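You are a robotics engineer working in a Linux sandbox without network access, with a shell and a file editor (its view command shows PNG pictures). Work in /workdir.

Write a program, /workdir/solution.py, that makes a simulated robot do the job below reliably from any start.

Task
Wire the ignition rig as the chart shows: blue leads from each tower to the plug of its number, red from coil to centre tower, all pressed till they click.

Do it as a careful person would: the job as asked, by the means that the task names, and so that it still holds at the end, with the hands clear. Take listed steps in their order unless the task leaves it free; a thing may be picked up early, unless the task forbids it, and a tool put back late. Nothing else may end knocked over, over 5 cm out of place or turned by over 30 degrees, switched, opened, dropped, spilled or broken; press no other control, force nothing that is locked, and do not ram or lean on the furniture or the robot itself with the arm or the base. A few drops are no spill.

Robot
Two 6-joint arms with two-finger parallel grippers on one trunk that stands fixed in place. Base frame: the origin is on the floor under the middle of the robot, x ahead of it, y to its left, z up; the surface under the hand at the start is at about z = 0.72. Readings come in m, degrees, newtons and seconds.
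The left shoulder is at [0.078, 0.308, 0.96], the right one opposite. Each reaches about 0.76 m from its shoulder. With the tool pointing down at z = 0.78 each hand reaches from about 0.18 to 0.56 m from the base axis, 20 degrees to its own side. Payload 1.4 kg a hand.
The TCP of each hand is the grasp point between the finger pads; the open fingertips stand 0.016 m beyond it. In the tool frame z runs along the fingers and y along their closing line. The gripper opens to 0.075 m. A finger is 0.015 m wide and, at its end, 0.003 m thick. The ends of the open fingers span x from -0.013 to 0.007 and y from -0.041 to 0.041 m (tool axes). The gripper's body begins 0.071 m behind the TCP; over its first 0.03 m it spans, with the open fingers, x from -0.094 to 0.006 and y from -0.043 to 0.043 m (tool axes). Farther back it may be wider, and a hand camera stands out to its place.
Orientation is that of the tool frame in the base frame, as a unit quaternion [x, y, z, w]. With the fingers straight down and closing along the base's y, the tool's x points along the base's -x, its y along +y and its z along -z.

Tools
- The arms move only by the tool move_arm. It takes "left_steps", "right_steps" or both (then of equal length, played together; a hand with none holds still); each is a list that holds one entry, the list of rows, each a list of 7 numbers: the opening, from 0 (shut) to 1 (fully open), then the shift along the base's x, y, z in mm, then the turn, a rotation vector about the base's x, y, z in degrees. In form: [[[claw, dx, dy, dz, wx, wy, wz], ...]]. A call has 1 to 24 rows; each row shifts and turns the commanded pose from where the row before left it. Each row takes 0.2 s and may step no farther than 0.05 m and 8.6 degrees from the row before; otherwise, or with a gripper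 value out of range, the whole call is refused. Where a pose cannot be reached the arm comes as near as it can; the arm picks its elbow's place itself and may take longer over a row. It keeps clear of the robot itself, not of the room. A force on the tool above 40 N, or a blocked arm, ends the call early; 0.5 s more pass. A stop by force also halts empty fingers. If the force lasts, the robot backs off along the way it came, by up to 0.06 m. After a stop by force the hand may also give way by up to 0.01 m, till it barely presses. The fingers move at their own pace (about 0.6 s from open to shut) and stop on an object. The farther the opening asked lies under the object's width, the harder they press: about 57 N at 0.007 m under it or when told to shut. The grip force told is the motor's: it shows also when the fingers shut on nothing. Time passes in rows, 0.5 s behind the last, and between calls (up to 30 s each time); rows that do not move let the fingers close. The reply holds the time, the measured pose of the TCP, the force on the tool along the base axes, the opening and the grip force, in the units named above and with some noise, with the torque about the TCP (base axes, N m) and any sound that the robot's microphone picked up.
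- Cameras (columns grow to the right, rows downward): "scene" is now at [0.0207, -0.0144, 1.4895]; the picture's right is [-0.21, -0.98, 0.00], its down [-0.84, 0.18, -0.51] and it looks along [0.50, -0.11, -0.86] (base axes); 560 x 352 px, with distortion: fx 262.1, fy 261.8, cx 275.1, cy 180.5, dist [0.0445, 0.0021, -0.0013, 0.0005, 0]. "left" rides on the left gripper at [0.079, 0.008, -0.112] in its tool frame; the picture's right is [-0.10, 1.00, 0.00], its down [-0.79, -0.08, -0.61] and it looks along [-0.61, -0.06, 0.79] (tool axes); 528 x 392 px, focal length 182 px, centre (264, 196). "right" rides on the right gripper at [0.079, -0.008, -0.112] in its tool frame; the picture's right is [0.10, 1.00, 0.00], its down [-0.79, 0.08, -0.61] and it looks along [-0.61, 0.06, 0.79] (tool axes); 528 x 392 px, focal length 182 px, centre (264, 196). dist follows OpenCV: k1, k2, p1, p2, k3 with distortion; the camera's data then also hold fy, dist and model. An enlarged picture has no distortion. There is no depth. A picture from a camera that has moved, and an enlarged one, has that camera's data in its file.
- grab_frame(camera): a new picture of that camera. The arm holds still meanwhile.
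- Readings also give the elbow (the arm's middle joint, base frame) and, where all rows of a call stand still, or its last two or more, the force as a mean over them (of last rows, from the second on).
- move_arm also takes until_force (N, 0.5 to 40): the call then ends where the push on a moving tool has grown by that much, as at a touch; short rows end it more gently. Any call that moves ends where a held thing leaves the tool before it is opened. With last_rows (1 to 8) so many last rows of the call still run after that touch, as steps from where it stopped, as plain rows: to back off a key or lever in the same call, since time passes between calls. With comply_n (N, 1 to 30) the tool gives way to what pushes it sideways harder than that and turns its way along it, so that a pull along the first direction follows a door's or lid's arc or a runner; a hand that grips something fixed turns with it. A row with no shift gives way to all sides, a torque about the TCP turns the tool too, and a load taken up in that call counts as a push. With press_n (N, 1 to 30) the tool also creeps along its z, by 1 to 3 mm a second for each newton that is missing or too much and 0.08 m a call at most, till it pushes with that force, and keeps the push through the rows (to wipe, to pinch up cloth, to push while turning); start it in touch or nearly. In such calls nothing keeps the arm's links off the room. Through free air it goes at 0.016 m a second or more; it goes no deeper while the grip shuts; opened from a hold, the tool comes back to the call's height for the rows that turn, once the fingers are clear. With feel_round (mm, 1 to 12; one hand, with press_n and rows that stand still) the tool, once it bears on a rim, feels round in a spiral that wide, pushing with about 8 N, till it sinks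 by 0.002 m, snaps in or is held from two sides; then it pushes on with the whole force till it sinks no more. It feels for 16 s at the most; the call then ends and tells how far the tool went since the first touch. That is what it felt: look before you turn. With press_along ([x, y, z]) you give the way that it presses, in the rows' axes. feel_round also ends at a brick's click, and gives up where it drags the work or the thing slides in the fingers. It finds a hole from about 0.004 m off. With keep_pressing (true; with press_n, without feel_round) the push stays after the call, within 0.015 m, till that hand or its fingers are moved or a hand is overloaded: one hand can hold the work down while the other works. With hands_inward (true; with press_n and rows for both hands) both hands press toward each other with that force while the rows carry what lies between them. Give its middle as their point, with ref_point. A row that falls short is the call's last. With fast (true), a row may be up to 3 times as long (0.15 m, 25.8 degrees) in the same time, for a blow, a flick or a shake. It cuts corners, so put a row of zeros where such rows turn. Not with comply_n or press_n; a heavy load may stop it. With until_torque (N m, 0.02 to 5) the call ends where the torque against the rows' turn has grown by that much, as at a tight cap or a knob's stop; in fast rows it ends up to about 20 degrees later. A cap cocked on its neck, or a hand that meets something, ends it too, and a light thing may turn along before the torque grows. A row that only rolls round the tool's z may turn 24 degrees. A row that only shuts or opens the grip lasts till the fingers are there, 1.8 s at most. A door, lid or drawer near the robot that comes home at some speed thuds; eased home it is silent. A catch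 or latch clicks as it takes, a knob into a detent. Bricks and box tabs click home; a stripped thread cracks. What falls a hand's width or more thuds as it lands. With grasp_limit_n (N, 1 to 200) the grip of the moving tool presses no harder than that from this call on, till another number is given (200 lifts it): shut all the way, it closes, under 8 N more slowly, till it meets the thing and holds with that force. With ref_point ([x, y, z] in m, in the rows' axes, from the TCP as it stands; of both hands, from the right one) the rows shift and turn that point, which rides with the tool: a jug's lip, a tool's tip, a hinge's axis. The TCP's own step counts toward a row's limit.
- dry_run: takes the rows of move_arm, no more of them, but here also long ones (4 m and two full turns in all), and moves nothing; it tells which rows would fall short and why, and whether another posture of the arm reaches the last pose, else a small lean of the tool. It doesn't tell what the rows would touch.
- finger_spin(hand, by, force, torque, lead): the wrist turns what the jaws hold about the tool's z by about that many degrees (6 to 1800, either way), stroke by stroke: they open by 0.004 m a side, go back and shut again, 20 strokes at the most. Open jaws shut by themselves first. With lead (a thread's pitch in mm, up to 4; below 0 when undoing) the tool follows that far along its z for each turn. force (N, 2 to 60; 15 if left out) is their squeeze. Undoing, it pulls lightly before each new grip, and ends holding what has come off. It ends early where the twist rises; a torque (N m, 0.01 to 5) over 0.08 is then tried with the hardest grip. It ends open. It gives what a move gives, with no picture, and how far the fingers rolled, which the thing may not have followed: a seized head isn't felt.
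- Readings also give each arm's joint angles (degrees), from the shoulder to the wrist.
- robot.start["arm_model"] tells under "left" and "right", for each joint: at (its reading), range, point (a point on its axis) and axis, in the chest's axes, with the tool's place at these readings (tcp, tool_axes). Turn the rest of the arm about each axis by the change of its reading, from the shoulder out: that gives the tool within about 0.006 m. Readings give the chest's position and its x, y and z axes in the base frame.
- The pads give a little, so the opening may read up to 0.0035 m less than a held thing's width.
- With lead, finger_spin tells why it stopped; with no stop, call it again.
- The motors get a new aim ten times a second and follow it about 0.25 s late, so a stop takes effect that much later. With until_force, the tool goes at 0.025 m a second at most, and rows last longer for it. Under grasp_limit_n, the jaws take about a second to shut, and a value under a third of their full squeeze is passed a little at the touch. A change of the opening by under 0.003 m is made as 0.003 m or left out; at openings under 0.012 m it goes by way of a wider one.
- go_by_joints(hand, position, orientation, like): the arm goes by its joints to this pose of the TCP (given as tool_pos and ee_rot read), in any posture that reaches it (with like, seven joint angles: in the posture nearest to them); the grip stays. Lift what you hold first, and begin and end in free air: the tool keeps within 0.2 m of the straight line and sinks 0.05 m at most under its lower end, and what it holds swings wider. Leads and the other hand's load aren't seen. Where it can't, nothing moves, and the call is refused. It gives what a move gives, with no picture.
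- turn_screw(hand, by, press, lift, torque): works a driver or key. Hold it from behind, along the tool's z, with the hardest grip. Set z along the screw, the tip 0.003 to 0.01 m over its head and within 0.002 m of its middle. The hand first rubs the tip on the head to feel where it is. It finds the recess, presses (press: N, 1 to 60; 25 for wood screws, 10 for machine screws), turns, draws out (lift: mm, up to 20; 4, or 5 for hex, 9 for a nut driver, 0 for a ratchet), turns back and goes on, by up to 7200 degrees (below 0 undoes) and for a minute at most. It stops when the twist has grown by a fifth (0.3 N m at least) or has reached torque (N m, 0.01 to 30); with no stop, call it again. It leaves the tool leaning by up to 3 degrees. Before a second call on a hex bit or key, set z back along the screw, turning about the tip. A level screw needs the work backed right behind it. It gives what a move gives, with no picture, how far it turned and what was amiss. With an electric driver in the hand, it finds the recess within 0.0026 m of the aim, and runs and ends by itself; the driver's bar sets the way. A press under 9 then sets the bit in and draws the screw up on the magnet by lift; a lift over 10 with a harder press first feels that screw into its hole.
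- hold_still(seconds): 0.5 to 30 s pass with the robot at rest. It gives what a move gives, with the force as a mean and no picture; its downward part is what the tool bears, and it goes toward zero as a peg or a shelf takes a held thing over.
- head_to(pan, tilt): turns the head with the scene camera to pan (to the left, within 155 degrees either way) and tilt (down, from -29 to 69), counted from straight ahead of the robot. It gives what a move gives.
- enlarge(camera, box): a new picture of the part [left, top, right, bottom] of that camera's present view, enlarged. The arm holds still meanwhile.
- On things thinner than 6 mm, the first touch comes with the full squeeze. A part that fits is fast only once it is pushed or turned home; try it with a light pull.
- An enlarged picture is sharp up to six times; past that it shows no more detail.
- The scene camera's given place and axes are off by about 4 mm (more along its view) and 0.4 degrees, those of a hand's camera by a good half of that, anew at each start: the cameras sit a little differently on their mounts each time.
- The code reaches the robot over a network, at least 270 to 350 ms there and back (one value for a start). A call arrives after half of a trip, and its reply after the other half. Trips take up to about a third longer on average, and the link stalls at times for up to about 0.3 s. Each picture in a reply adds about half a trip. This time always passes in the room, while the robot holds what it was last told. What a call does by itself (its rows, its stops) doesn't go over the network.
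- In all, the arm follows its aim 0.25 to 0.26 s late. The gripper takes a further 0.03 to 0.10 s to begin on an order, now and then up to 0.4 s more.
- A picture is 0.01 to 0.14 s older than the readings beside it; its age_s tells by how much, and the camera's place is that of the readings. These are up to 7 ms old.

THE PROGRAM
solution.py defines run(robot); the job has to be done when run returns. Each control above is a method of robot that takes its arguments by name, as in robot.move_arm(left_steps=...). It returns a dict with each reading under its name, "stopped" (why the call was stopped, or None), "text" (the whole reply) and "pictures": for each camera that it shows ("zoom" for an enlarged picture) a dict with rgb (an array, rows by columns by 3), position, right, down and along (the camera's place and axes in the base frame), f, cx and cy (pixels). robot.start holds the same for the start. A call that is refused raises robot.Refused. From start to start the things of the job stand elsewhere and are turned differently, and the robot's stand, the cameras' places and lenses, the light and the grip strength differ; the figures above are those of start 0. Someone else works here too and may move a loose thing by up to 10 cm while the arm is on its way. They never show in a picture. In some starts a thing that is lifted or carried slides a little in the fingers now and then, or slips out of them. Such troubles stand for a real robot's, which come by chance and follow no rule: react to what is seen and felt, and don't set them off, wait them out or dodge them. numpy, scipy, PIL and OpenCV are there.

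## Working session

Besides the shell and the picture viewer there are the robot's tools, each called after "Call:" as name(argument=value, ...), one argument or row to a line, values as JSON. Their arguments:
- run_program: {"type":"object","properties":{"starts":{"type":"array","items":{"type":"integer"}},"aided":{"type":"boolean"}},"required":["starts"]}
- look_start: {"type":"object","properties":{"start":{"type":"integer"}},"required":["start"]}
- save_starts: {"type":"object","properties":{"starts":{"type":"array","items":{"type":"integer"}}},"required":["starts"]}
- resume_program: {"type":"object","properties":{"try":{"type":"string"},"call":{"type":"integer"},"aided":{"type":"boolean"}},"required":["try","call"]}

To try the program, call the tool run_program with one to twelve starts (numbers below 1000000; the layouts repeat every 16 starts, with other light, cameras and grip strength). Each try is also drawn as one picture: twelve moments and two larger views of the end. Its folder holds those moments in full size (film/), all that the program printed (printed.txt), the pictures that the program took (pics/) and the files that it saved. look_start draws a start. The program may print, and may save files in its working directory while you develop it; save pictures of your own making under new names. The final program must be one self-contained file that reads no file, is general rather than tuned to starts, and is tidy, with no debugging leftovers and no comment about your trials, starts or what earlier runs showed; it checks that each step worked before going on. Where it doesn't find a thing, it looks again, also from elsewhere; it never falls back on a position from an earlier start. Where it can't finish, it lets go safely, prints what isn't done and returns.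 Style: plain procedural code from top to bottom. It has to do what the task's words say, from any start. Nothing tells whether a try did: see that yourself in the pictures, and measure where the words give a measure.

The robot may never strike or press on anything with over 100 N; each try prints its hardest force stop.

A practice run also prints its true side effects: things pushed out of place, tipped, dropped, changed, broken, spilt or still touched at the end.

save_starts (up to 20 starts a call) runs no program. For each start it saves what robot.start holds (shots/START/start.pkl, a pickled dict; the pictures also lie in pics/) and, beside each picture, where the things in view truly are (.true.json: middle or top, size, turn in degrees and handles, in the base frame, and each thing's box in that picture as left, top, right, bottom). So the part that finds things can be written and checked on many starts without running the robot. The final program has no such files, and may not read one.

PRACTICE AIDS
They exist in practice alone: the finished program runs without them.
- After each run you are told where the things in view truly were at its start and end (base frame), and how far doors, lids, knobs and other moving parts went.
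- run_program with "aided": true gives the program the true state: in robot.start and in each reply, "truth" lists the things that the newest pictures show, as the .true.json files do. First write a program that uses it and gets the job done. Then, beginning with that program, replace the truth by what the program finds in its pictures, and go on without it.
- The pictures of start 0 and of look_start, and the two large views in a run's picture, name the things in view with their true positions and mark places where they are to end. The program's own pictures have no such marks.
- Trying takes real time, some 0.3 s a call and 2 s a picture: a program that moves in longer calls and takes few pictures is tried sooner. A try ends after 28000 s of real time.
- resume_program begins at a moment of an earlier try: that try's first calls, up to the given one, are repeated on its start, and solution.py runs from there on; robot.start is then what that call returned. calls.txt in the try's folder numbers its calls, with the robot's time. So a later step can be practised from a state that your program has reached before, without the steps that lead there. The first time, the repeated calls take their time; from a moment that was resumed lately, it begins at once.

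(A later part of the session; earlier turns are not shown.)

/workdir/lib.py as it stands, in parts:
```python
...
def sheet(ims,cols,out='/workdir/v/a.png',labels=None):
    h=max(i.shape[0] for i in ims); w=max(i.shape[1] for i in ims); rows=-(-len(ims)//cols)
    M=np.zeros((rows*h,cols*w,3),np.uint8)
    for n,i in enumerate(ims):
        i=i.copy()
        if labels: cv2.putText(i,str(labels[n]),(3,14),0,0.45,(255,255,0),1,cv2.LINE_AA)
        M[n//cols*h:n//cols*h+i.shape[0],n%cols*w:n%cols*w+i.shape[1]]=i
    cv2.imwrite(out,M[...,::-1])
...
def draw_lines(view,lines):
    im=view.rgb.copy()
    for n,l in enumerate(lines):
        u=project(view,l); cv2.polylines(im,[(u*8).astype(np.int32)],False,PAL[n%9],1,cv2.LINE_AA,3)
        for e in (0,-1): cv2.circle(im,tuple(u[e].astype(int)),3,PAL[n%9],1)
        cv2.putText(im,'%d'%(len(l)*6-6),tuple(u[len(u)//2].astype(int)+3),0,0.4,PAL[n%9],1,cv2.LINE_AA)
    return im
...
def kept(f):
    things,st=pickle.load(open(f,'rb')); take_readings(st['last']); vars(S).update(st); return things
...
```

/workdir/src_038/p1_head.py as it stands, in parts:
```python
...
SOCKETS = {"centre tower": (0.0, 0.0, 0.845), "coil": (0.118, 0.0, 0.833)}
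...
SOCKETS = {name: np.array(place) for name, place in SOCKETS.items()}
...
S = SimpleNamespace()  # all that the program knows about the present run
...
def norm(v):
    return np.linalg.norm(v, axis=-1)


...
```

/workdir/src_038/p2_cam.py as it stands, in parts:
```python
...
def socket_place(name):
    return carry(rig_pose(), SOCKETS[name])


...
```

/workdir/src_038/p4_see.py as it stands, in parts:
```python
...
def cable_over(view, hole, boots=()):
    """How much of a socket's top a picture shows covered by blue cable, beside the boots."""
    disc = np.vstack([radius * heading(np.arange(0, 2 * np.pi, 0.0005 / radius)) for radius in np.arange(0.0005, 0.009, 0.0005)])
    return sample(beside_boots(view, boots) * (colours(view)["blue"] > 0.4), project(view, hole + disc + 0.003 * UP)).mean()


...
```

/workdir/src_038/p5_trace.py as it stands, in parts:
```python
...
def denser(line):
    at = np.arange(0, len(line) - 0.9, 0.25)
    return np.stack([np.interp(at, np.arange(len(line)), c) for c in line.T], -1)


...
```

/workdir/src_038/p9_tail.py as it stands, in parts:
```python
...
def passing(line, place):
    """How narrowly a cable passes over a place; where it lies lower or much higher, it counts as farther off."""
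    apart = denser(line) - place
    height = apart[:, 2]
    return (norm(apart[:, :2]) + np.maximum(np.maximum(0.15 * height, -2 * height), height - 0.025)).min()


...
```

View /workdir/v/a.png

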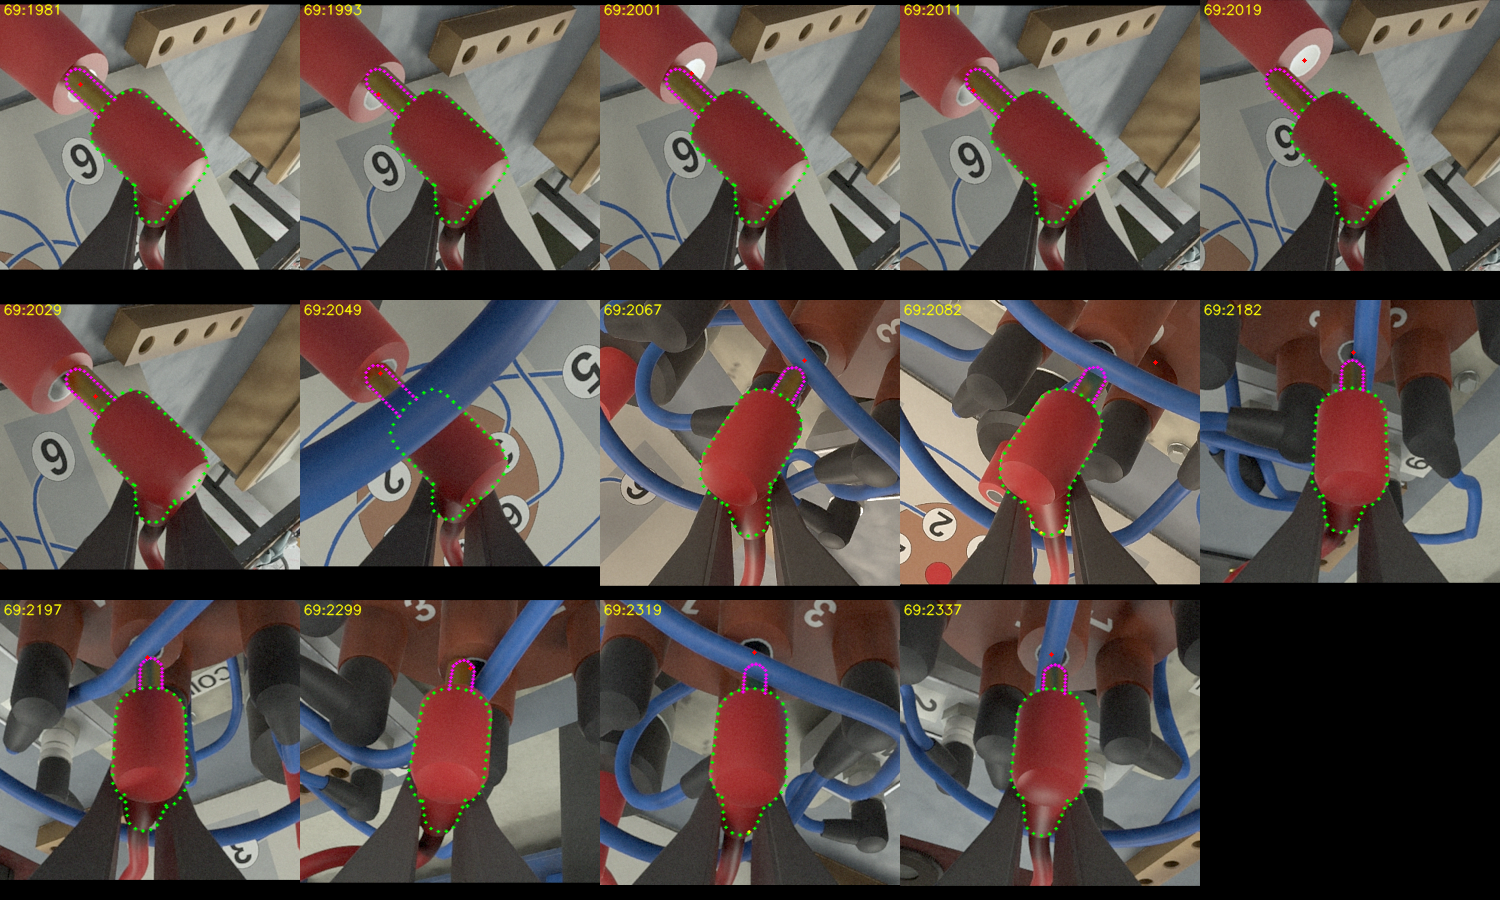

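```bash
cd /workdir; cat src/p4_see.py
```

```text
# ---------------------------------------------------------------- seeing boots
# A boot's frame has its origin in the middle of the barrel, z along the pin and the tail toward -x.

PIN_TIP = np.array([0.0, 0.0, 0.028])
PIN_MIDDLE = np.array([0.0, 0.0, 0.02])
TAIL_END = np.array([-0.023, 0.0, -0.0045])
BOOT_TOP = np.array([0.0, 0.0, -0.012])
BARREL_BASE = 0.012
PITCH = 0.00025  # of the grid on which a socket's top is searched
BODY, BRASS, CABLE = range(3)


def rings(axis, through, profile):
    """Points on circles about a line along a coordinate axis; the profile lists station and radius."""
    a = np.linspace(0, 2 * np.pi, 24, endpoint=False)
    points = [np.roll(np.c_[0 * a + station, r * np.cos(a), r * np.sin(a)], axis, 1) for station, r in profile]
    return np.vstack(points) + through


# Each part: its colour, its surface, and how many points mark its outline.
BOOT_PARTS = (
    (BODY, rings(2, 0, [(-0.012, 0.007), (-0.009, 0.0085), (0.0105, 0.0085), (0.012, 0.008)]), 40),
    (BODY, rings(0, TAIL_END * UP, [(0.0, 0.0062), (-0.008, 0.006), (-0.023, 0.0044)]), 28),
    (BRASS, rings(2, 0, [(0.012, 0.0028), (0.0265, 0.0028), (0.028, 0.0018)]), 36),
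    (CABLE, rings(0, TAIL_END * UP, [(-0.023, 0.0029), (-0.029, 0.0029)]), 16))
OUTLINE_COLOUR = np.concatenate([[colour] * count for colour, _, count in BOOT_PARTS])


def spread_directions(count):
    k = np.arange(count) + 0.5
    z = 1 - 2 * k / count
    return heading(2.399963 * k) * np.sqrt(1 - z * z)[:, None] + z[:, None] * UP


def colours(view):
    """How blue, red, brassy, yellow (as brass that mirrors red things is too) and dark each pixel is."""
    if not hasattr(view, "colours"):
        r, g, b = np.moveaxis(np.log(cv2.GaussianBlur(view.rgb.astype(np.float32), (0, 0), 0.7) + 6), -1, 0)
        view.colours = {
            "blue": np.clip((b - r - 0.3) / 0.5, 0, 1) * np.clip((b - g - 0.12) / 0.12, 0, 1),
            "red": np.clip((r - g - 0.25) / 0.55, 0, 1) * np.clip((b - g + 0.2 * (r - g) + 0.04) / 0.08, 0, 1),
            "brass": np.clip((g - b - 0.2) / 0.35, 0, 1) * np.clip((0.55 * (g - b) - (r - g) + 0.04) / 0.08, 0, 1),
            "yellow": np.clip((g - b - 0.3 - 0.25 * np.maximum(r - g, 0)) / 0.2, 0, 1),
            "dark": np.clip((5.2 - np.maximum(np.maximum(r, g), b)) / 0.7, 0, 3)}
    return view.colours


def boot_outline(sight):
    """Points on a boot's outline as seen along sight, their outward normals, and which of them show."""
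    across = frame(sight, np.roll(sight, 1) * [1, -2, 3] + 0.01, np.zeros(3))[:3, :2]
    canvas = np.full((160, 160), -1, np.int16)
    points, normals = [], []
    for k in sorted(range(4), key=lambda k: -[0, 0, sight[2], -sight[0]][k]):
        hull = cv2.convexHull((BOOT_PARTS[k][1] @ across * 2000 + 80).astype(np.float32))
        cv2.fillConvexPoly(canvas, (hull * 16).astype(np.int32), BOOT_PARTS[k][0], shift=4)
    for _, surface, count in BOOT_PARTS:
        loop = surface[cv2.convexHull((surface @ across * 2000).astype(np.float32), returnPoints=False)[:, 0]]
        loop = np.vstack([loop, loop[:1]])
        gone = np.r_[0, np.cumsum(norm(np.diff(loop @ across, axis=0)))]
        at = (np.arange(count) + 0.5) / count * gone[-1]
        points.append(np.stack([np.interp(at, gone, c) for c in loop.T], -1))
        normals.append(unit(np.cross(np.diff(loop, axis=0)[np.searchsorted(gone, at) - 1], sight)))
    points, normals = np.vstack(points), np.vstack(normals)
    within, beyond = (canvas[tuple(np.rint((points + d * normals) @ across * 2000 + 80).astype(int).T[::-1])]
                      for d in (-0.0008, 0.0008))
    cut_end = (points[:, 0] < -0.0285)
    return points, normals, (within == OUTLINE_COLOUR) & (beyond != OUTLINE_COLOUR) & ~cut_end


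SIGHTS = spread_directions(400)
OUTLINES = [np.array(part) for part in zip(*map(boot_outline, SIGHTS))]


def outline_match(view, colour, poses, outline, reach):
    """For each pose and outline point, how clearly the picture changes colour there (at most 1)."""
    maps = colours(view)
    layers = np.dstack([maps["dark" if colour == "blue" else "red"], maps["brass"], maps[colour]])
    points, normals, shown = outline
    local = (inverse(view.T) @ poses).astype(np.float32)
    values = []
    for d in (-min(reach, 0.002), reach):
        p = (points + d * normals).astype(np.float32) @ np.swapaxes(local[:, :3, :3], 1, 2) + local[:, None, :3, 3]
        pixels = view.centre.astype(np.float32) + view.f * p[..., :2] / np.maximum(p[..., 2:], 0.01)
        values.append(sample(layers, pixels, np.nan)[:, np.arange(len(OUTLINE_COLOUR)), OUTLINE_COLOUR])
    return np.nan_to_num(np.clip(np.minimum(values[0] - values[1], 2 * values[0] - 0.4), -0.3, 1)) * shown


def likely_boots(views, colour, poses, count):
    """The few poses, all unlike each other, that fit the pictures best."""
    score = 0
    for view in views:
        nearest = (dot((unit(poses[:, :3, 3] - view.T[:3, 3]))[:, None], np.swapaxes(poses[:, :3, :3], 1, 2)) @ SIGHTS.T).argmax(1)
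        score = score + outline_match(view, colour, poses, [part[nearest] for part in OUTLINES], 0.003).sum(1)
    found = []
    for _ in range(count):
        found.append(poses[score.argmax()])
        score[norm(carry(poses, TAIL_END) - carry(found[-1], TAIL_END)) < 0.018] = -np.inf
    return found


def fit_boot(views, colour, start, spread, trust=None, pivot=np.zeros(3)):
    """Refine a boot's pose; the first view counts as exact and the others may be off a little.

    Spread is how far to search along and about the boot's own axes through the pivot, and trust how far it may stray.
    Gives the pose and, for each view, the share of the outline that was found and how far off the view is.
    """
    slack = np.repeat([0.0015 if view.camera == views[0].camera else 0.003 for view in views[1:]], 3)
    trust = np.r_[np.full(6, 9.0) if trust is None else trust, slack]
    mean, covariance = np.zeros(len(trust)), np.diag(np.r_[spread, slack] ** 2)
    for reach in np.geomspace(0.003, 0.0006, 14):
        tries = S.random.multivariate_normal(mean, covariance, 260, method="cholesky")
        tries[0] = mean
        poses = start @ pose(rotation(tries[:, 3:6]), tries[:, :3] + pivot) @ pose(np.eye(3), -pivot)
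        score, shares = -0.7 * dot(tries / trust, tries / trust), []
        for k, view in enumerate(views):
            outline = boot_outline(unit(poses[0, :3, 3] - view.T[:3, 3]) @ poses[0, :3, :3])
            moved = shifted(poses, tries[:, 3 + 3 * k:6 + 3 * k] * (k > 0))
            match = outline_match(view, colour, moved, outline, max(reach, 1.3 * depth(view, start[:3, 3]) / view.f)).sum(1)
            score = score + match
            shares.append(match[0] / outline[2].sum())
        best = tries[np.argsort(-score)[:26]]
        covariance = 0.35 * covariance + 0.65 * (best - mean).T @ (best - mean) / len(best)
        mean = best.mean(0)
    return start @ shifted(nudge(mean[:6]), pivot) @ pose(np.eye(3), -pivot), np.array(shares), np.r_[0, 0, 0, mean[6:]].reshape(-1, 3)


def brass_rays(view):
    """Lines of sight to the brassy spots of a picture that have the size of a pin."""
    _, _, stats, centres = cv2.connectedComponentsWithStats((colours(view)["brass"] > 0.4).astype(np.uint8))
    area = stats[1:, cv2.CC_STAT_AREA] / view.scale ** 2
    order = np.argsort(-area)
    return rays(view, centres[1:][order[(area[order] > 5e-6) & (area[order] < 3e-4)][:80]])


def colour_near(views, places, kind, reach):
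    """The share of the pictures that show a colour near each place; a place outside a picture counts half."""
    total = 0.0
    for view in views:
        apart = cv2.distanceTransform((colours(view)[kind] < 0.5).astype(np.uint8), cv2.DIST_L2, 3)
        got = sample(apart, project(view, places), np.nan) * depth(view, places) / view.f
        total = total + np.nan_to_num(np.exp(-(got / reach) ** 4), nan=0.5)
    return total / len(views)


def find_pins(views, colour, region):
    """Places in a region where the pictures agree on a brassy spot near a lead, the likeliest first."""
    eyes, sights = [view.T[:3, 3] for view in views], [brass_rays(view) for view in views]
    places = [np.zeros((0, 3))]
    for i, j in combinations(range(len(views)), 2):
        a, b, span = sights[i][:, None], sights[j], eyes[j] - eyes[i]
        c = dot(a, b)
        on_a = eyes[i] + a * ((dot(a, span) - c * dot(b, span)) / (1.000001 - c * c))[..., None]
        on_b = eyes[j] + b * dot(on_a - eyes[j], b)[..., None]
        places.append(((on_a + on_b) / 2)[(np.abs(c) < 0.96) & (norm(on_a - on_b) < 0.009)])
    places = np.vstack(places)
    places, pins = places[region(places)], []
    score = (colour_near(views, places, "brass", 0.009) + colour_near(views, places, colour, 0.055)
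             + colour_near(views, places, "dark" if colour == "blue" else "red", 0.018))
    while len(places) and score.max() > 1.8:
        group = norm(places - places[score.argmax()]) < 0.012
        pins.append(places[group].mean(0))
        places, score = places[~group], score[~group]
    return pins


def ring_templates(scale):
    """What the edges of a socket's hole, sleeve and top look like from above: by direction, and in all."""
    x, y = np.meshgrid(*[np.arange(-44, 45) * PITCH / scale] * 2)
    r, angle = np.hypot(x, y), np.arctan2(y, x)
    band = sum(weight * np.exp(-((r - radius) / 0.0004) ** 2) / radius for radius, weight in ((0.0039, 1.0), (0.0047, 0.6), (0.00905, 0.8)))
    return [(band * part / band.sum()).astype(np.float32) for part in (np.cos(2 * angle), np.sin(2 * angle), 1.0)]


RING_SCALES = np.linspace(0.944, 1.056, 9)
RINGS = [ring_templates(scale) for scale in RING_SCALES]


def peak(score, within):
    """Weights that average over the places whose score is near the best."""
    weight = np.maximum(score - score.max() + within, 0)
    return weight / weight.sum()


def beside_boots(view, boots):
    """A picture that is 0 where the boots show and 1 elsewhere."""
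    free = np.ones(view.rgb.shape[:2], np.float32)
    for B in boots:
        for _, surface, _ in BOOT_PARTS:
            cv2.fillConvexPoly(free, cv2.convexHull(project(view, carry(B, surface)).astype(np.int32)), 0)
    return free


def cable_over(view, hole, boots=()):
    """How much of a socket's top a picture shows covered by blue cable, beside the boots."""
    disc = np.vstack([radius * heading(np.arange(0, 2 * np.pi, 0.0005 / radius)) for radius in np.arange(0.0005, 0.009, 0.0005)])
    return sample(beside_boots(view, boots) * (colours(view)["blue"] > 0.4), project(view, hole + disc + 0.003 * UP)).mean()


def find_hole(view, guess, reach, boots=()):
    """Where a socket's hole is, with the range taken from its size, and how clearly it shows (at most 0.8) past the boots."""
    steps = np.arange(-95, 96) * PITCH
    grid = guess + np.stack(np.broadcast_arrays(steps, steps[:, None], 0.0), -1)
    glare = cv2.erode((view.rgb.min(2) > 248).astype(np.uint8), np.ones((7, 7), np.uint8))
    pixels = project(view, grid)
    shown = cv2.erode(sample(beside_boots(view, boots) * (1 - glare), pixels), np.ones((5, 5)))
    flat = cv2.GaussianBlur(sample(np.log(view.rgb.astype(np.float32) + 25), pixels), (0, 0), 0.8)
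    gx, gy = (cv2.Sobel(flat, -1, *order, scale=0.125) for order in ((1, 0), (0, 1)))
    weight = shown / (dot(gx, gx) + dot(gy, gy) + 0.001)
    images = weight * (dot(gx, gx) - dot(gy, gy)), 2 * weight * dot(gx, gy), shown
    cosine, sine, seen = np.swapaxes([[cv2.filter2D(image, -1, part) for image, part in zip(images, ring)] for ring in RINGS], 0, 1)
    score = (cosine + sine) / (seen + 0.25) * (norm(grid - guess) < reach)
    weight, eye = peak(score, 0.04), view.T[:3, 3]
    scale = 1 + (weight.sum((1, 2)) @ RING_SCALES - 1) * np.clip((score.max() - 0.35) / 0.25, 0.2, 1)
    return eye + (np.tensordot(weight.sum(0), grid, 2) - eye) / scale, score.max()


def centre_pin(view, colour, B):
    """The shift across the line of sight that lays a boot's pin on its picture, and the share of its outline that is found."""
    sight = unit(carry(B, PIN_TIP) - view.T[:3, 3])
    steps = np.arange(-12, 13) * 0.0002
    shifts = np.stack(np.meshgrid(steps, steps), -1).reshape(-1, 2) @ frame(sight, B[:3, 0], sight)[:3, :2].T
    outline = boot_outline(sight @ B[:3, :3])
    weight = np.where(OUTLINE_COLOUR == BRASS, 1.0, 0.03) * outline[2]
    score = sum(outline_match(view, colour, shifted(B, shifts), outline, reach) for reach in (0.0004, 0.0009)) @ weight / (2 * weight.sum())
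    return peak(score - 6000 * dot(shifts, shifts), 0.05) @ shifts, score.max()


def boot_views(hand, B, margin):
    """Close pictures of a boot from a hand's camera and from each other camera that sees it."""
    others = [camera for camera in ("scene", OTHER[hand]) if in_sight(camera, carry(B, PIN_TIP / 2))
              and not (camera in S.held and sight_gap(camera_now(camera)[:3, 3], B[:3, 3], (tool(camera) @ S.held[camera])[None, :3, 3], 0.02) < 0)]
    return [look(camera, carry(B, np.array([PIN_TIP, TAIL_END, -PIN_TIP / 2])), margin) for camera in [hand] + others]
```

```bash
cd /workdir; cat > t105.py <<'E'
# rig keeps: run:start:call
from lib import *
ims=[];lab=[]
for a in sys.argv[1:]:
    r,s,n=a.split(':')
    f=min(glob.glob(f'runs/{r}_start{s}/keep_*_rig.pkl'),key=lambda f:abs(int(f.split('keep_')[1][:4])-int(n)))
    views,lines=kept(f)
    for v in views:
        im=draw_lines(v,[l for l in lines.values() if len(l)>1])
        ims.append((255*(im/255.)**0.7).astype(np.uint8)); lab.append(a+v.camera+str({n[0]+n[-1]:round(float(cable_over(v,socket_place(n))),2) for n in SOCKETS if n not in S.plugged}))
sheet(ims,3,labels=lab)
E
python3 t105.py 038:69:1740; X='   boot |checkpoint|   follow|   grip|first touch|   way|waits|   push|   pull|   top|   pin|in the way|   hover|closed|tail True|turned|press |swivel\?|swung|seated'; ./lg.sh 038 64 "$X" | awk -F'[][ ]' '$2>=2200' | cut -c1-100 | head -60; cat src/p5_trace.py
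```

```text
[2200 3897s] inspect [306, 210, 306, 138, 288, 96, 282, 294, 294, 294, 294, 288] [] {p1: 90, t1: -1,
[2200 3897s] JOB (coil, centre tower)
[2213 3931s] options [(r, 0.2)]
[2223 3945s] pick [0.14 0.28 0.725] (left, red)
[2233 3976s] scan [(0.61, 306)] [222, 270, 96, 216, 174, 252, 114, 240, 270, 36, 36] tangled
[2233 3976s] take tangled
[2234 3991s] lay down [0.06 0.29 0.76] 0.0 3.0
[2251 4029s] options [(r, 0.2)]
[2259 4043s] pick [-0.0401 0.28 0.725 ] (left, red)
[2269 4074s] scan [(0.6, 306), (0.51, 300)] [306, 78] 
[2269 4074s] take cost 4.0 True [40. 0.]
[2278 4115s] scan [(0.57, 72), (0.54, 306)] [78, 210] 
[2278 4115s] take cost 1.7 False [30. 0.]
[2295 4145s] plan cost 1.3
[2296 4148s] hand over True cost 0.5 [0.07 0. 0.07] [0.06 0.03 0.07] -0.01
[2303 4174s] take None
[2310 4184s] scan [(0.68, 306)] [270, 18] 
[2310 4184s] take cost 4.7 False [-100. 0.]
[2319 4211s] scan [(0.53, 252)] [258, 18, 42] 
[2319 4211s] take cost 1.1 False [ 50. -15.]
[2341 4240s] plan cost 2.1
[2341 4240s] take None
[2343 4250s] seat left coil {left: 70.0, right: 60.0} cost 2.1 [51. 24. 7.]
[2356 4264s] land u -4.4 v 0.4 z -7.3 0.37 brass 1.0 [-4.7 1.7 -6.7] rim cover 0
[2364 4275s] land u -7.7 v 0.4 z -12.4 0.31 brass 0.0 [ -3.3 2.8 -11.6] rim cover 0
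[2364 4275s] ENTER True
[2368 4285s] STOP : the arm was blocked
[2369 4286s] eased False [ -4.5 -1.9 -14.5] [-8. 7. 7.]
[2406 4330s] STOP : the arm was blocked
[2407 4332s] STOP : the force on the tool passed its limit at 40 N (the readings are fro
[2408 4334s] STOP : the force on the tool passed its limit at 40 N (the readings are fro
[2409 4335s] STOP : the force on the tool passed its limit at 40 N (the readings are fro
[2410 4336s] STOP : the force on the tool passed its limit at 45 N (the readings are fro
[2411 4338s] STOP : the force on the tool passed its limit at 56 N (the readings are fro
[2412 4339s] STOP : the force on the tool passed its limit at 56 N (the readings are fro
[2413 4341s] STOP : the force on the tool passed its limit at 48 N (the readings are fro
[2414 4342s] STOP : the force on the tool passed its limit at 49 N (the readings are fro
[2415 4343s] STOP : the force on the tool passed its limit at 51 N (the readings are fro
[2416 4345s] STOP : the force on the tool passed its limit at 53 N (the readings are fro
[2417 4346s] STOP : the force on the tool passed its limit at 62 N (the readings are fro
[2418 4348s] STOP : the force on the tool passed its limit at 60 N (the readings are fro
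[2419 4349s] STOP : the force on the tool passed its limit at 54 N (the readings are fro
[2420 4350s] STOP : the force on the tool passed its limit at 64 N (the readings are fro
[2423 4355s] seat failed True False [array([-0., -0., -1.])]
[2426 4370s] STOP : the arm was blocked
[2426 4370s] {heard: snap}
[2426 4370s] retrace 226 268
[2427 4372s] STOP : the force on the tool passed its limit at 40 N (the readings are fro
[2428 4372s] take cost inf
[2429 4397s] STOP : the force on the tool passed its limit at 40 N (the readings are fro
[2429 4397s] {heard: pop}
[2429 4397s] retrace 59 676
[2431 4399s] take cost inf
[2432 4432s] STOP : the force on the tool passed its limit at 40 N (the readings are fro
[2432 4432s] retrace 101 664
[2434 4436s] take cost inf
[2443 4482s] scan [(0.61, 288)] [294] 
[2443 4482s] take cost 0.2 False [40. 30.]
[2452 4500s] TIME


# ---------------------------------------------------------------- seeing cables

CABLE_RADIUS = 0.003
CABLE_LENGTH = 0.3
STEP = 0.006
BENDS = np.array([(0.0, 0.0)] + [(bend, 2 * np.pi * k / count) for bend, count in ((0.11, 6), (0.24, 9), (0.42, 11), (0.65, 12), (0.9, 14))
                                 for k in range(count)])


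def find_chart():
    """Place the chart by the line along which its pale board meets the bench."""
    xs, ys = np.arange(0.17, 0.42, 0.002), np.arange(-0.32, 0.32, 0.004)
    ground = carry(rig_pose(), np.stack(np.broadcast_arrays(xs, ys[:, None], TABLE_Z), -1).reshape(-1, 3))
    view = look("scene", ground[::40], 0.01)
    r, g, b = np.moveaxis(sample(view.rgb.astype(np.float32), project(view, ground)).reshape(len(ys), -1, 3) + 1, -1, 0)
    warmth = r / b / np.median((r / b)[:, :25])
    pale = ((warmth > 1.15) & (warmth < 1.7) & (g > np.median(g[:, :25]))).astype(float)
    edge = ndimage.correlate1d(pale, np.r_[[-1.0] * 5, [0.5] * 10] / 5, 1, origin=-2)
    feet = np.c_[xs[edge.argmax(1)], ys][edge.max(1) > 0.75]
    best = feet[:0]
    for yaw in np.arange(-0.4, 0.4, 0.01):
        ahead = feet @ [np.cos(yaw), np.sin(yaw)]
        for level in ahead[::6]:
            on_line = feet[np.abs(ahead - level) < 0.004]
            if len(on_line) > len(best):
                best = on_line
    if len(best) >= 35:
        slope, x = np.polyfit(best[:, 1], best[:, 0], 1)
        y = (best[0, 1] + best[-1, 1]) / 2
        S.chart = (x + slope * y, y, -np.arctan(slope), max(0.22, 0.44 - (best[-1, 1] - y)))


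def ridge(view, colour):
    """Distance in pixels to the edge of the cable's colour, positive inside it; and where things may hide it."""
    mask = (colours(view)[colour] > 0.5).astype(np.uint8)
    within = cv2.distanceTransform(mask, cv2.DIST_L2, 5)
    distance = cv2.GaussianBlur(np.clip(within - cv2.distanceTransform(1 - mask, cv2.DIST_L2, 5), -60, 60), (0, 0), 0.6)
    widest = view.scale * (0.011 if colour == "blue" else 0.007)
    blob = cv2.distanceTransform((within < widest).astype(np.uint8), cv2.DIST_L2, 5) < widest + 2
    hidden = (colours(view)["dark"] > 1.3) | (colours(view)["red" if colour == "blue" else "blue"] > 0.5)
    return np.dstack([distance, blob | (hidden & (mask == 0))]).astype(np.float32)


def cable_score(views, ridges, points):
    """How well the pictures agree that the points lie on the middle of a cable (at most 1)."""
    total = 0.0
    for view, image in zip(views, ridges):
        got = sample(image, project(view, points), np.nan)
        value = np.clip(got[..., 0] * depth(view, points) / view.f / CABLE_RADIUS + 0.15, -1.3, 1)
        total = total + np.nan_to_num(value * (1 - got[..., 1]) - 0.1 * got[..., 1], nan=-0.1)
    return total / len(views)


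def crest_pixels(image, most):
    """Pixels on the middle of the cables in a picture."""
    distance = image[..., 0] * (1 - image[..., 1])
    pixels = np.argwhere((distance > 0.8) & (distance >= cv2.dilate(distance, np.ones((3, 3))) - 0.2))[:, ::-1]
    return pixels[::len(pixels) // most + 1]


def align_views(views):
    """Shift each picture's camera a little, so that all agree on the cables that the first one shows."""
    heights = TABLE_Z + CABLE_RADIUS + np.arange(0, 0.04, 0.0015)
    ridges = [np.maximum(ridge(view, "blue"), ridge(view, "red")) * np.float32([1, 0]) for view in views]
    points = np.stack([at_height(views[0], crest_pixels(ridges[0], 250), z) for z in heights], 1)
    if len(points) < 20:
        return
    grid = np.array([(x, y, 0) for x in range(-7, 8) for y in range(-7, 8) if x * x + y * y < 55]) * 0.0013
    scores = [cable_score([view], [image], points - grid[:, None, None]).clip(-0.3) for view, image in zip(views[1:], ridges[1:])]
    chosen = np.zeros((len(scores),) + points.shape[:2])
    raised = 0.25 * np.minimum((heights - heights[0]) / 0.006, 1)
    shifts = {}
    for _ in range(3):
        for k in np.argsort([view.slack for view in views[1:]]):
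            fit = (scores[k] + chosen.sum(0) - chosen[k] - raised).max(2).mean(1)
            shifts[k] = (fit - 0.012 * (norm(grid) / views[k + 1].slack) ** 2).argmax()
            chosen[k] = scores[k][shifts[k]]
    for k, index in shifts.items():
        views[k + 1].T = shifted(views[k + 1].T, grid[index])


def follow(views, ridges, start, directions):
    """Follow a cable from a point by a beam search. Gives the points of its middle line."""
    paths = np.tile(start, (len(directions), 1, 1))
    fan = heading(BENDS[:, 1]) * np.sin(BENDS[:, :1]) + np.cos(BENDS[:, :1]) * UP
    aloft = bench_distance(start[None])[0] > 0.04  # there no other cables mislead, so sharp hooks are believed
    bending = 1.3 * BENDS[:, 0] ** 2 / (1 + 2.0 * aloft * BENDS[:, 0] ** 2)
    gains, best, line = np.zeros(len(paths)), 0.0, paths[0]
    for step in range(int(CABLE_LENGTH / STEP) + 1):
        ways = fan @ np.swapaxes(frame(directions, np.roll(directions, 1, 1) * [1, -2, 3] + 0.01, start)[:, :3, :3], 1, 2)
        ahead = paths[:, -1:] + STEP * ways
        gain = gains[:, None] + cable_score(views, ridges, ahead) - 0.25 - bending - 150 * np.maximum(TABLE_Z + 0.001 - ahead[..., 2], 0)
        order = np.argsort(-gain, None)[:900]
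        ahead, ways, gain, parents = ahead.reshape(-1, 3)[order], ways.reshape(-1, 3)[order], gain.ravel()[order], order // len(BENDS)
        if step > 2:
            gain = gain - 250 * np.maximum(0.009 - norm(paths[parents, :-2] - ahead[:, None]).min(1), 0)
        order = np.argsort(-gain)
        cells = np.floor(ahead[order] / 0.0016) @ [1, 1e3, 1e6] + np.floor(ways[order] / 0.35) @ [1e9, 1e10, 1e11]
        kept = order[np.sort(np.unique(cells, return_index=True)[1])[:130]]
        paths, directions, gains = np.concatenate([paths[parents[kept]], ahead[kept, None]], 1), ways[kept], gain[kept]
        if gains[0] > best:
            best, line = gains[0], paths[0]
        if gains[0] < best - 2.0:
            break
    return line.copy()


def explain(views, ridges, points, radius=CABLE_RADIUS + 0.001):
    """Mark the points of a traced cable in the pictures as something that may hide other cables."""
    for view, image in zip(views, ridges):
        known = np.zeros(image.shape[:2], np.uint8)
        for point in points:
            if depth(view, point) > 0.03:
                centre = tuple(int(16 * u) for u in project(view, point).clip(-999, 999))
                cv2.circle(known, centre, int(16 * radius * view.f / depth(view, point)), 1, -1, shift=4)
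        image[..., 1] = np.maximum(image[..., 1], known * (image[..., 0] > -1))


def loose_pixels(view, colour, known):
    """The pixels on the middle of cables of a colour, other than the cables whose points are known."""
    image = ridge(view, colour)
    explain([view], [image], known, 0.009)
    return crest_pixels(image, 2000)


def trace_cables(views, colour, region):
    """The middle lines of the cables of one colour in a region."""
    ridges = [ridge(view, colour) for view in views]
    points = np.vstack([view.T[:3, 3] + rays(view, crest_pixels(image, 300))[:, None] * np.arange(0.12, 1.1, 0.002)[:, None]
                        for view, image in zip(views[:3], ridges)])
    if not len(points):
        return []
    possible = region(points)
    score = np.full(possible.shape, -1.0)
    score[possible] = cable_score(views, ridges, points[possible])
    seeds = points[np.arange(len(points)), score.argmax(1)][score.max(1) > 0.4]
    seeds = seeds[bench_distance(seeds) > np.where(seeds[:, 2] > 0.75, 0.001, -0.003)]
    lines = []
    for _ in range(30):
        score = cable_score(views, ridges, seeds)
        if not len(seeds) or score.max() < 0.4:
            break
        support = np.exp(-(norm(seeds[:, None] - seeds) / 0.03) ** 2) @ (score > 0.4)
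        seed = seeds[(score * np.minimum(support, 12)).argmax()]
        line = follow(views, ridges, seed, spread_directions(30))
        for _ in range(2):
            if len(line) > 4:
                line = follow(views, ridges, line[-1], unit(line[-3:-2] - line[-1]))
        seeds = seeds[norm(seeds - seed) > 0.008]
        if len(line) >= 6 and np.median(bench_distance(line)) > -0.002:
            line[1:-1] = (line[:-2] + 2 * line[1:-1] + line[2:]) / 4
            lines.append(line)
            explain(views, ridges, denser(line))
    return lines


def trace_from_boot(views, ridges, B):
    """The cable that leaves a boot's tail."""
    return follow(views, ridges, carry(B, TAIL_END), SIGHTS[SIGHTS @ B[:3, 0] < -0.8])


def find_boots(views, colour, region):
    """The boots in a region, each with the cable that leaves it. The pictures are shifted to agree on them."""
    turns = (frame(spread_directions(130), np.array([0.3, 0.5, 0.8]), np.zeros(3))[:, None, :3, :3]
             @ turn(2, np.radians(np.arange(0, 360, 20)))).reshape(-1, 3, 3)
    ridges = [ridge(view, colour) for view in views]

    def fitted(start):
        B, shares, shifts = fit_boot(views, colour, start, np.array([0.003] * 3 + [0.2, 0.2, 0.3]))
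        moved = [SimpleNamespace(**{**vars(view), "T": shifted(view.T, -shift)}) for view, shift in zip(views, shifts)]
        share = np.sort(shares)[-3:].mean()
        line = trace_from_boot(moved, ridges, B) if share > 0.35 else []
        return SimpleNamespace(pose=B, line=line, share=share, shifts=shifts * (shares > 0.4)[:, None], shares=shares,
                               spots=np.array([project(view, B[:3, 3]) / view.scale for view in moved]),
                               merit=share + 0.15 * min(len(line) / 10, 1))

    boots = []
    for pin in find_pins(views, colour, region)[:8]:
        if any(norm(carry(boot.pose, PIN_MIDDLE) - pin) < 0.015 for boot in boots):
            continue
        fits = [fitted(start) for start in likely_boots(views, colour, pose(turns, pin - turns @ PIN_MIDDLE), 2)]
        boot = max(fits, key=lambda fit: fit.merit)
        if boot.share > 0.33 and boot.merit < 0.85:
            fits += [fitted(boot.pose @ pose(turn(2, roll), np.zeros(3))) for roll in np.radians([60, 120, 180, 240, 300])]
            boot = max(fits, key=lambda fit: fit.merit)
        say('   boot %.2f %d' % (boot.share, len(boot.line)))
        if boot.share > 0.45 and len(boot.line) > 5:
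            boots = [other for other in boots if other.merit > boot.merit or not same_boot(boot, other)]
            if not any(same_boot(boot, other) for other in boots):
                boots.append(boot)
                for view, shift in zip(views, boot.shifts):
                    view.T = shifted(view.T, -shift / len(boots))
    return boots


def same_boot(a, b):
    """Whether two finds are one boot: they share a place, the cable that leaves them, or their outline in some picture."""
    apart = norm(a.pose[:3, 3] - b.pose[:3, 3])
    shared = np.median(norm(a.line[4:14, None] - denser(b.line[:24])).min(1))
    alike = (norm(a.spots - b.spots) < 0.004) & (np.minimum(a.shares, b.shares) > 0.45)
    return apart < 0.012 or (apart < 0.04 and shared < 0.005) or alike.any()


def denser(line):
    at = np.arange(0, len(line) - 0.9, 0.25)
    return np.stack([np.interp(at, np.arange(len(line)), c) for c in line.T], -1)


def survey(hand, centre, half):
    """Pictures of a patch of the bench from the scene camera and from several places of a hand's camera."""
    corners = centre + np.array([[x, y, z] for x in (-1, 1) for y in (-1, 1) for z in (0, 1)]) * np.r_[half, 0.04]
    views = [look("scene", corners, 0.01)]
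    register(views[0], 0.01, 6)
    S.claw[hand] = FULL_OPENING
    options = viewing_poses(hand, centre, 0.27, 0.36)
    eyes = unit((forward(hand, options) @ mount(hand))[:, :3, 3] - centre)
    visited = [unit(views[0].T[:3, 3] - centre)]
    for _ in range(7):
        if len(views) == 5 or not len(options):
            break
        novelty = np.min([norm(eyes - eye) for eye in visited], 0).clip(max=0.6)
        k = (novelty + 0.6 * eyes[:, 2] - 0.1 * norm(options - joints(hand))).argmax()
        visited.append(eyes[k])
        if travel({hand: options[k]}):
            views.append(look(hand, corners, 0.0))
            register(views[-1], 0.035, 5)
    align_views(views)
    return views
```

View /workdir/v/a.png

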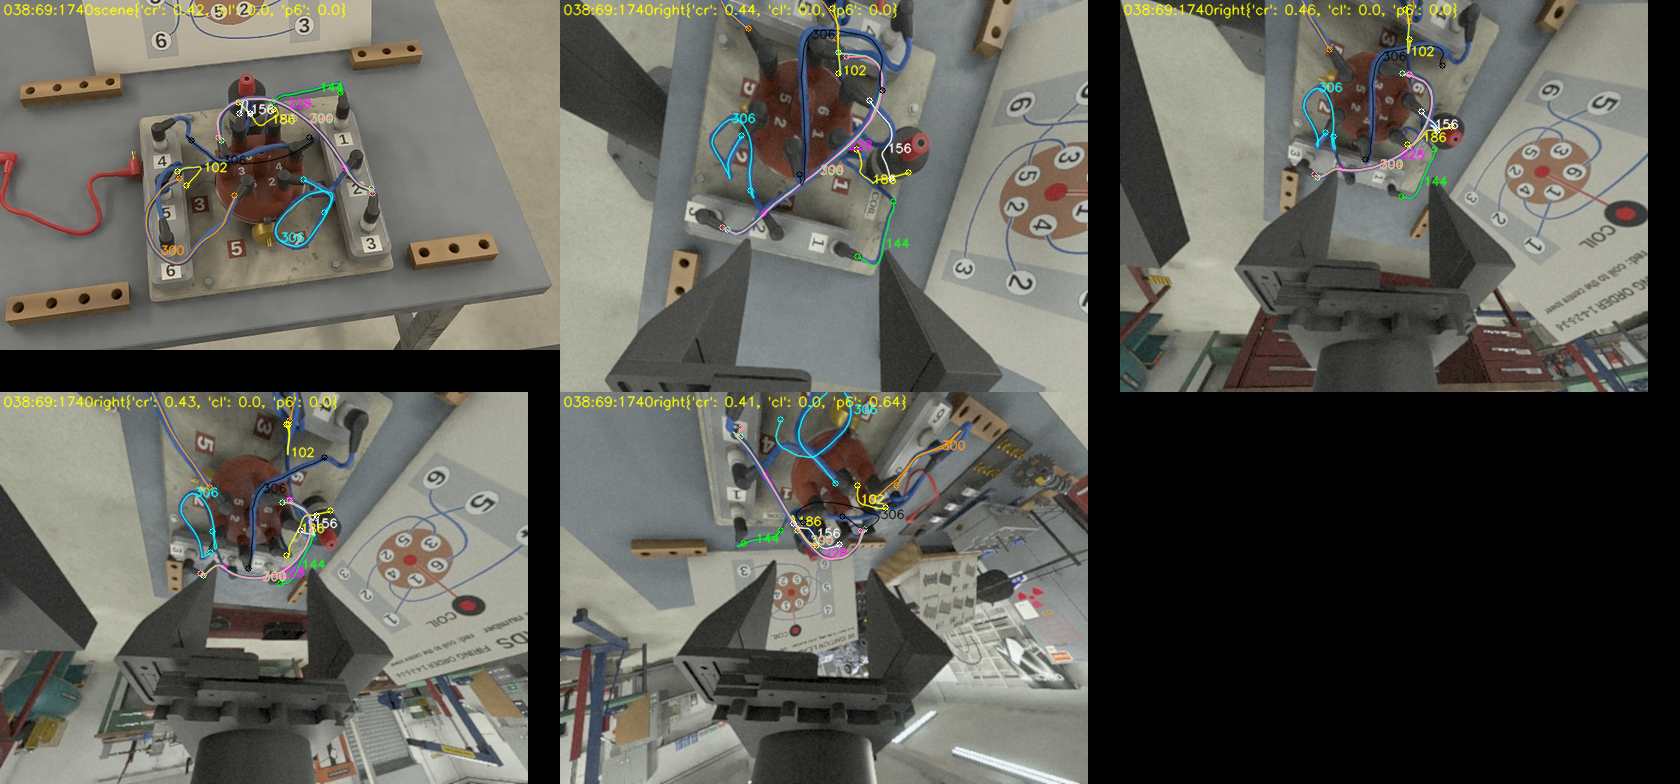

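```bash
cd /workdir; for s in 60 61 62 63 64 65 66 67 68 69 70 71; do echo $s snap $(grep -o snap runs/038_start$s/log.txt | wc -l) pop $(grep -o 'pop' runs/038_start$s/log.txt | wc -l) $(tail -1 runs/038_start$s/printed.txt) $(grep -c 'lay down' runs/038_start$s/log.txt) EMPTY $(grep EMPTY runs/038_start$s/log.txt | sed 's/ cpu[0-9]*//' | tr '\n' ' '); done; python3 - <<'E'
from lib import *
views,lines=kept('runs/038_start69/keep_1740_rig.pkl')
p=socket_place('centre tower')
for n,l in lines.items():
    if len(l)>1:
        a=denser(l)-p; k=norm(a).argmin(); print(n,round(passing(l,p),4),a[k].round(4))
E
awk -F'[][ ]' '$2>=2356 && $2<=2427' runs/038_start64/log.txt | cut -c1-140 | grep -v follow | head -70
```

```text
60 snap 14 pop 0 plugged 14 time 3383 calls 1709 1 EMPTY
61 snap 14 pop 2 plugged 12 time 4509 calls 2289 2 EMPTY
62 snap 14 pop 0 plugged 14 time 4121 calls 2076 9 EMPTY
63 snap 14 pop 0 plugged 14 time 4433 calls 2297 5 EMPTY
64 snap 14 pop 2 plugged 12 time 4500 calls 2452 2 EMPTY
65 snap 14 pop 0 plugged 14 time 3689 calls 1803 3 EMPTY
66 snap 14 pop 2 plugged 12 time 4507 calls 2178 10 EMPTY [1816 3766s] EMPTY plug 5 [1816 3766s] EMPTY tower 5
67 snap 11 pop 1 plugged 10 time 4502 calls 2306 6 EMPTY
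68 snap 14 pop 0 plugged 14 time 4359 calls 2213 6 EMPTY
69 snap 13 pop 1 plugged 11 time 4504 calls 2414 4 EMPTY [1422 2762s] EMPTY plug 6
70 snap 14 pop 2 plugged 12 time 4501 calls 2296 2 EMPTY
71 snap 10 pop 0 plugged 10 time 4500 calls 2123 5 EMPTY
tower 1 0.0712 [ 0.0593 -0.0245 -0.0035]
plug 1 0.2356 [ 0.0994 -0.1211 -0.0395]
plug 2 0.0599 [ 0.0297  0.0466 -0.0081]
tower 2 0.0676 [-0.0421 -0.0437 -0.0035]
tower 5 0.0714 [-0.0529  0.0368 -0.0035]
tower 6 0.0683 [ 0.0588  0.0175 -0.0035]
tower 3 0.0564 [ 0.0224  0.044  -0.0035]
plug 3 0.0599 [ 0.03    0.0462 -0.0075]
tower 4 0.0464 [-0.002   0.0164 -0.0207]
plug 5 0.1785 [ 0.0222  0.0799 -0.0571]
[2356 4264s cpu431]    land u -4.4 v 0.4 z -7.3 0.37 brass 1.0 [-4.7  1.7 -6.7] rim cover 0
[2359 4268s cpu431]    pin [-2.9  1.3  2.7] read [-3.2  0.9  3. ] 0.61 0.91
[2361 4270s cpu431]    pin [-2.4  0.8  5.1] read [-1.9  0.8  5.3] 0.64 0.82
[2364 4275s cpu431]    land u -7.7 v 0.4 z -12.4 0.31 brass 0.0 [ -3.3   2.8 -11.6] rim cover 0
[2364 4275s cpu431] ENTER True
[2365 4277s cpu431]    push 11 [-1.1  0.4 -5.1] [ 2. -5. 11.]
[2366 4280s cpu431]    push 15 [ -4.2   1.  -11.4] [-1.  0. 18.]
[2367 4283s cpu431]    push 19 [ -6.2   2.8 -21. ] [ 3. -3. 22.]
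[2368 4285s cpu431] STOP : the arm was blocked; the commanded pose is now the measured one
[2368 4285s cpu431]    push 22 [-1.1 -3.3 -4. ] [-8.  7. 10.]
[2369 4286s cpu431]    eased False [ -4.5  -1.9 -14.5] [-8.  7.  7.]
[2371 4290s cpu431] press coil 8.6
[2373 4294s cpu431] press coil 8.0
[2374 4296s cpu431] press coil 7.5
[2382 4303s cpu431]    swung 0
[2385 4303s cpu432]    seated [0.41 0.43 0.4 ]
[2390 4309s cpu432]    seated [0.42 0.42 0.42]
[2396 4314s cpu432]    seated [0.41 0.43 0.43]
[2400 4320s cpu432] closed 0.01
[2401 4321s cpu432]    pull 0 -13.8 [-5.  4.  2.] 0.01
[2402 4323s cpu432]    pull 4 -11.5 [-10.   8.  -0.] 0.0099
[2403 4325s cpu432]    pull 8 -9.5 [-17.  14.  -3.] 0.0099
[2404 4326s cpu432]    pull 12 -6.3 [-15.  12. -10.] 0.0099
[2405 4328s cpu432]    pull 16 -3.1 [-12.  13. -17.] 0.0099
[2406 4330s cpu432] STOP : the arm was blocked; the commanded pose is now the measured one
[2406 4330s cpu432]    pull 20 -9.1 [-16.  15. -22.] 0.0099
[2407 4332s cpu432] STOP : the force on the tool passed its limit at 40 N (the readings are fro
[2407 4332s cpu432]    pull 24 -9.9 [ 0. -2. -8.] 0.0097
[2408 4334s cpu432] STOP : the force on the tool passed its limit at 40 N (the readings are fro
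[2408 4334s cpu432]    pull 28 -9.9 [ 2. -5. -7.] 0.0097
[2409 4335s cpu432] STOP : the force on the tool passed its limit at 40 N (the readings are fro
[2409 4335s cpu432]    pull 32 -10.6 [ 2. -5. -5.] 0.0097
[2410 4336s cpu432] STOP : the force on the tool passed its limit at 45 N (the readings are fro
[2410 4336s cpu432]    pull 36 -10.7 [ 3. -7. -6.] 0.0097
[2411 4338s cpu432] STOP : the force on the tool passed its limit at 56 N (the readings are fro
[2411 4338s cpu432]    pull 38 -10.2 [ 5. -7. -4.] 0.0099
[2412 4339s cpu432] STOP : the force on the tool passed its limit at 56 N (the readings are fro
[2412 4339s cpu432]    pull 38 -9.8 [ 4. -7. -5.] 0.0099
[2413 4341s cpu432] STOP : the force on the tool passed its limit at 48 N (the readings are fro
[2413 4341s cpu432]    pull 38 -9.7 [ 5. -8. -5.] 0.0099
[2414 4342s cpu432] STOP : the force on the tool passed its limit at 49 N (the readings are fro
[2414 4342s cpu432]    pull 38 -10.0 [ 10. -11.  -6.] 0.0099
[2415 4343s cpu432] STOP : the force on the tool passed its limit at 51 N (the readings are fro
[2415 4343s cpu432]    pull 38 -9.8 [  7. -10.  -5.] 0.01
[2416 4345s cpu432] STOP : the force on the tool passed its limit at 53 N (the readings are fro
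[2416 4345s cpu432]    pull 38 -9.5 [ 2. -8. -5.] 0.01
[2417 4346s cpu432] STOP : the force on the tool passed its limit at 62 N (the readings are fro
[2417 4346s cpu432]    pull 38 -9.2 [ 7. -9. -6.] 0.01
[2418 4348s cpu432] STOP : the force on the tool passed its limit at 60 N (the readings are fro
[2418 4348s cpu432]    pull 38 -9.0 [  8. -10.  -5.] 0.01
[2419 4349s cpu432] STOP : the force on the tool passed its limit at 54 N (the readings are fro
[2419 4349s cpu432]    pull 38 -9.7 [ 3. -6. -3.] 0.01
[2420 4350s cpu432] STOP : the force on the tool passed its limit at 64 N (the readings are fro
[2420 4350s cpu432]    pull 38 -9.6 [ 1. -7. -2.] 0.01
[2423 4355s cpu432] seat failed True False [array([-0., -0., -1.])]
[2424 4361s cpu432] checkpoint 
[2426 4370s cpu432] STOP : the arm was blocked; the commanded pose is now the measured one
[2426 4370s cpu432] {heard: snap}
[2426 4370s cpu432] retrace 226 268
[2427 4372s cpu432] STOP : the force on the tool passed its limit at 40 N (the readings are fro
[2427 4372s cpu436]    way 599 0.024
[2427 4372s cpu440]    way 599 0.048
[2427 4372s cpu443]    way 599 0.045
[2427 4372s cpu447]    way 599 0.047
[2427 4372s cpu450]    way 599 0.034
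[2427 4372s cpu454]    way 599 0.03
```

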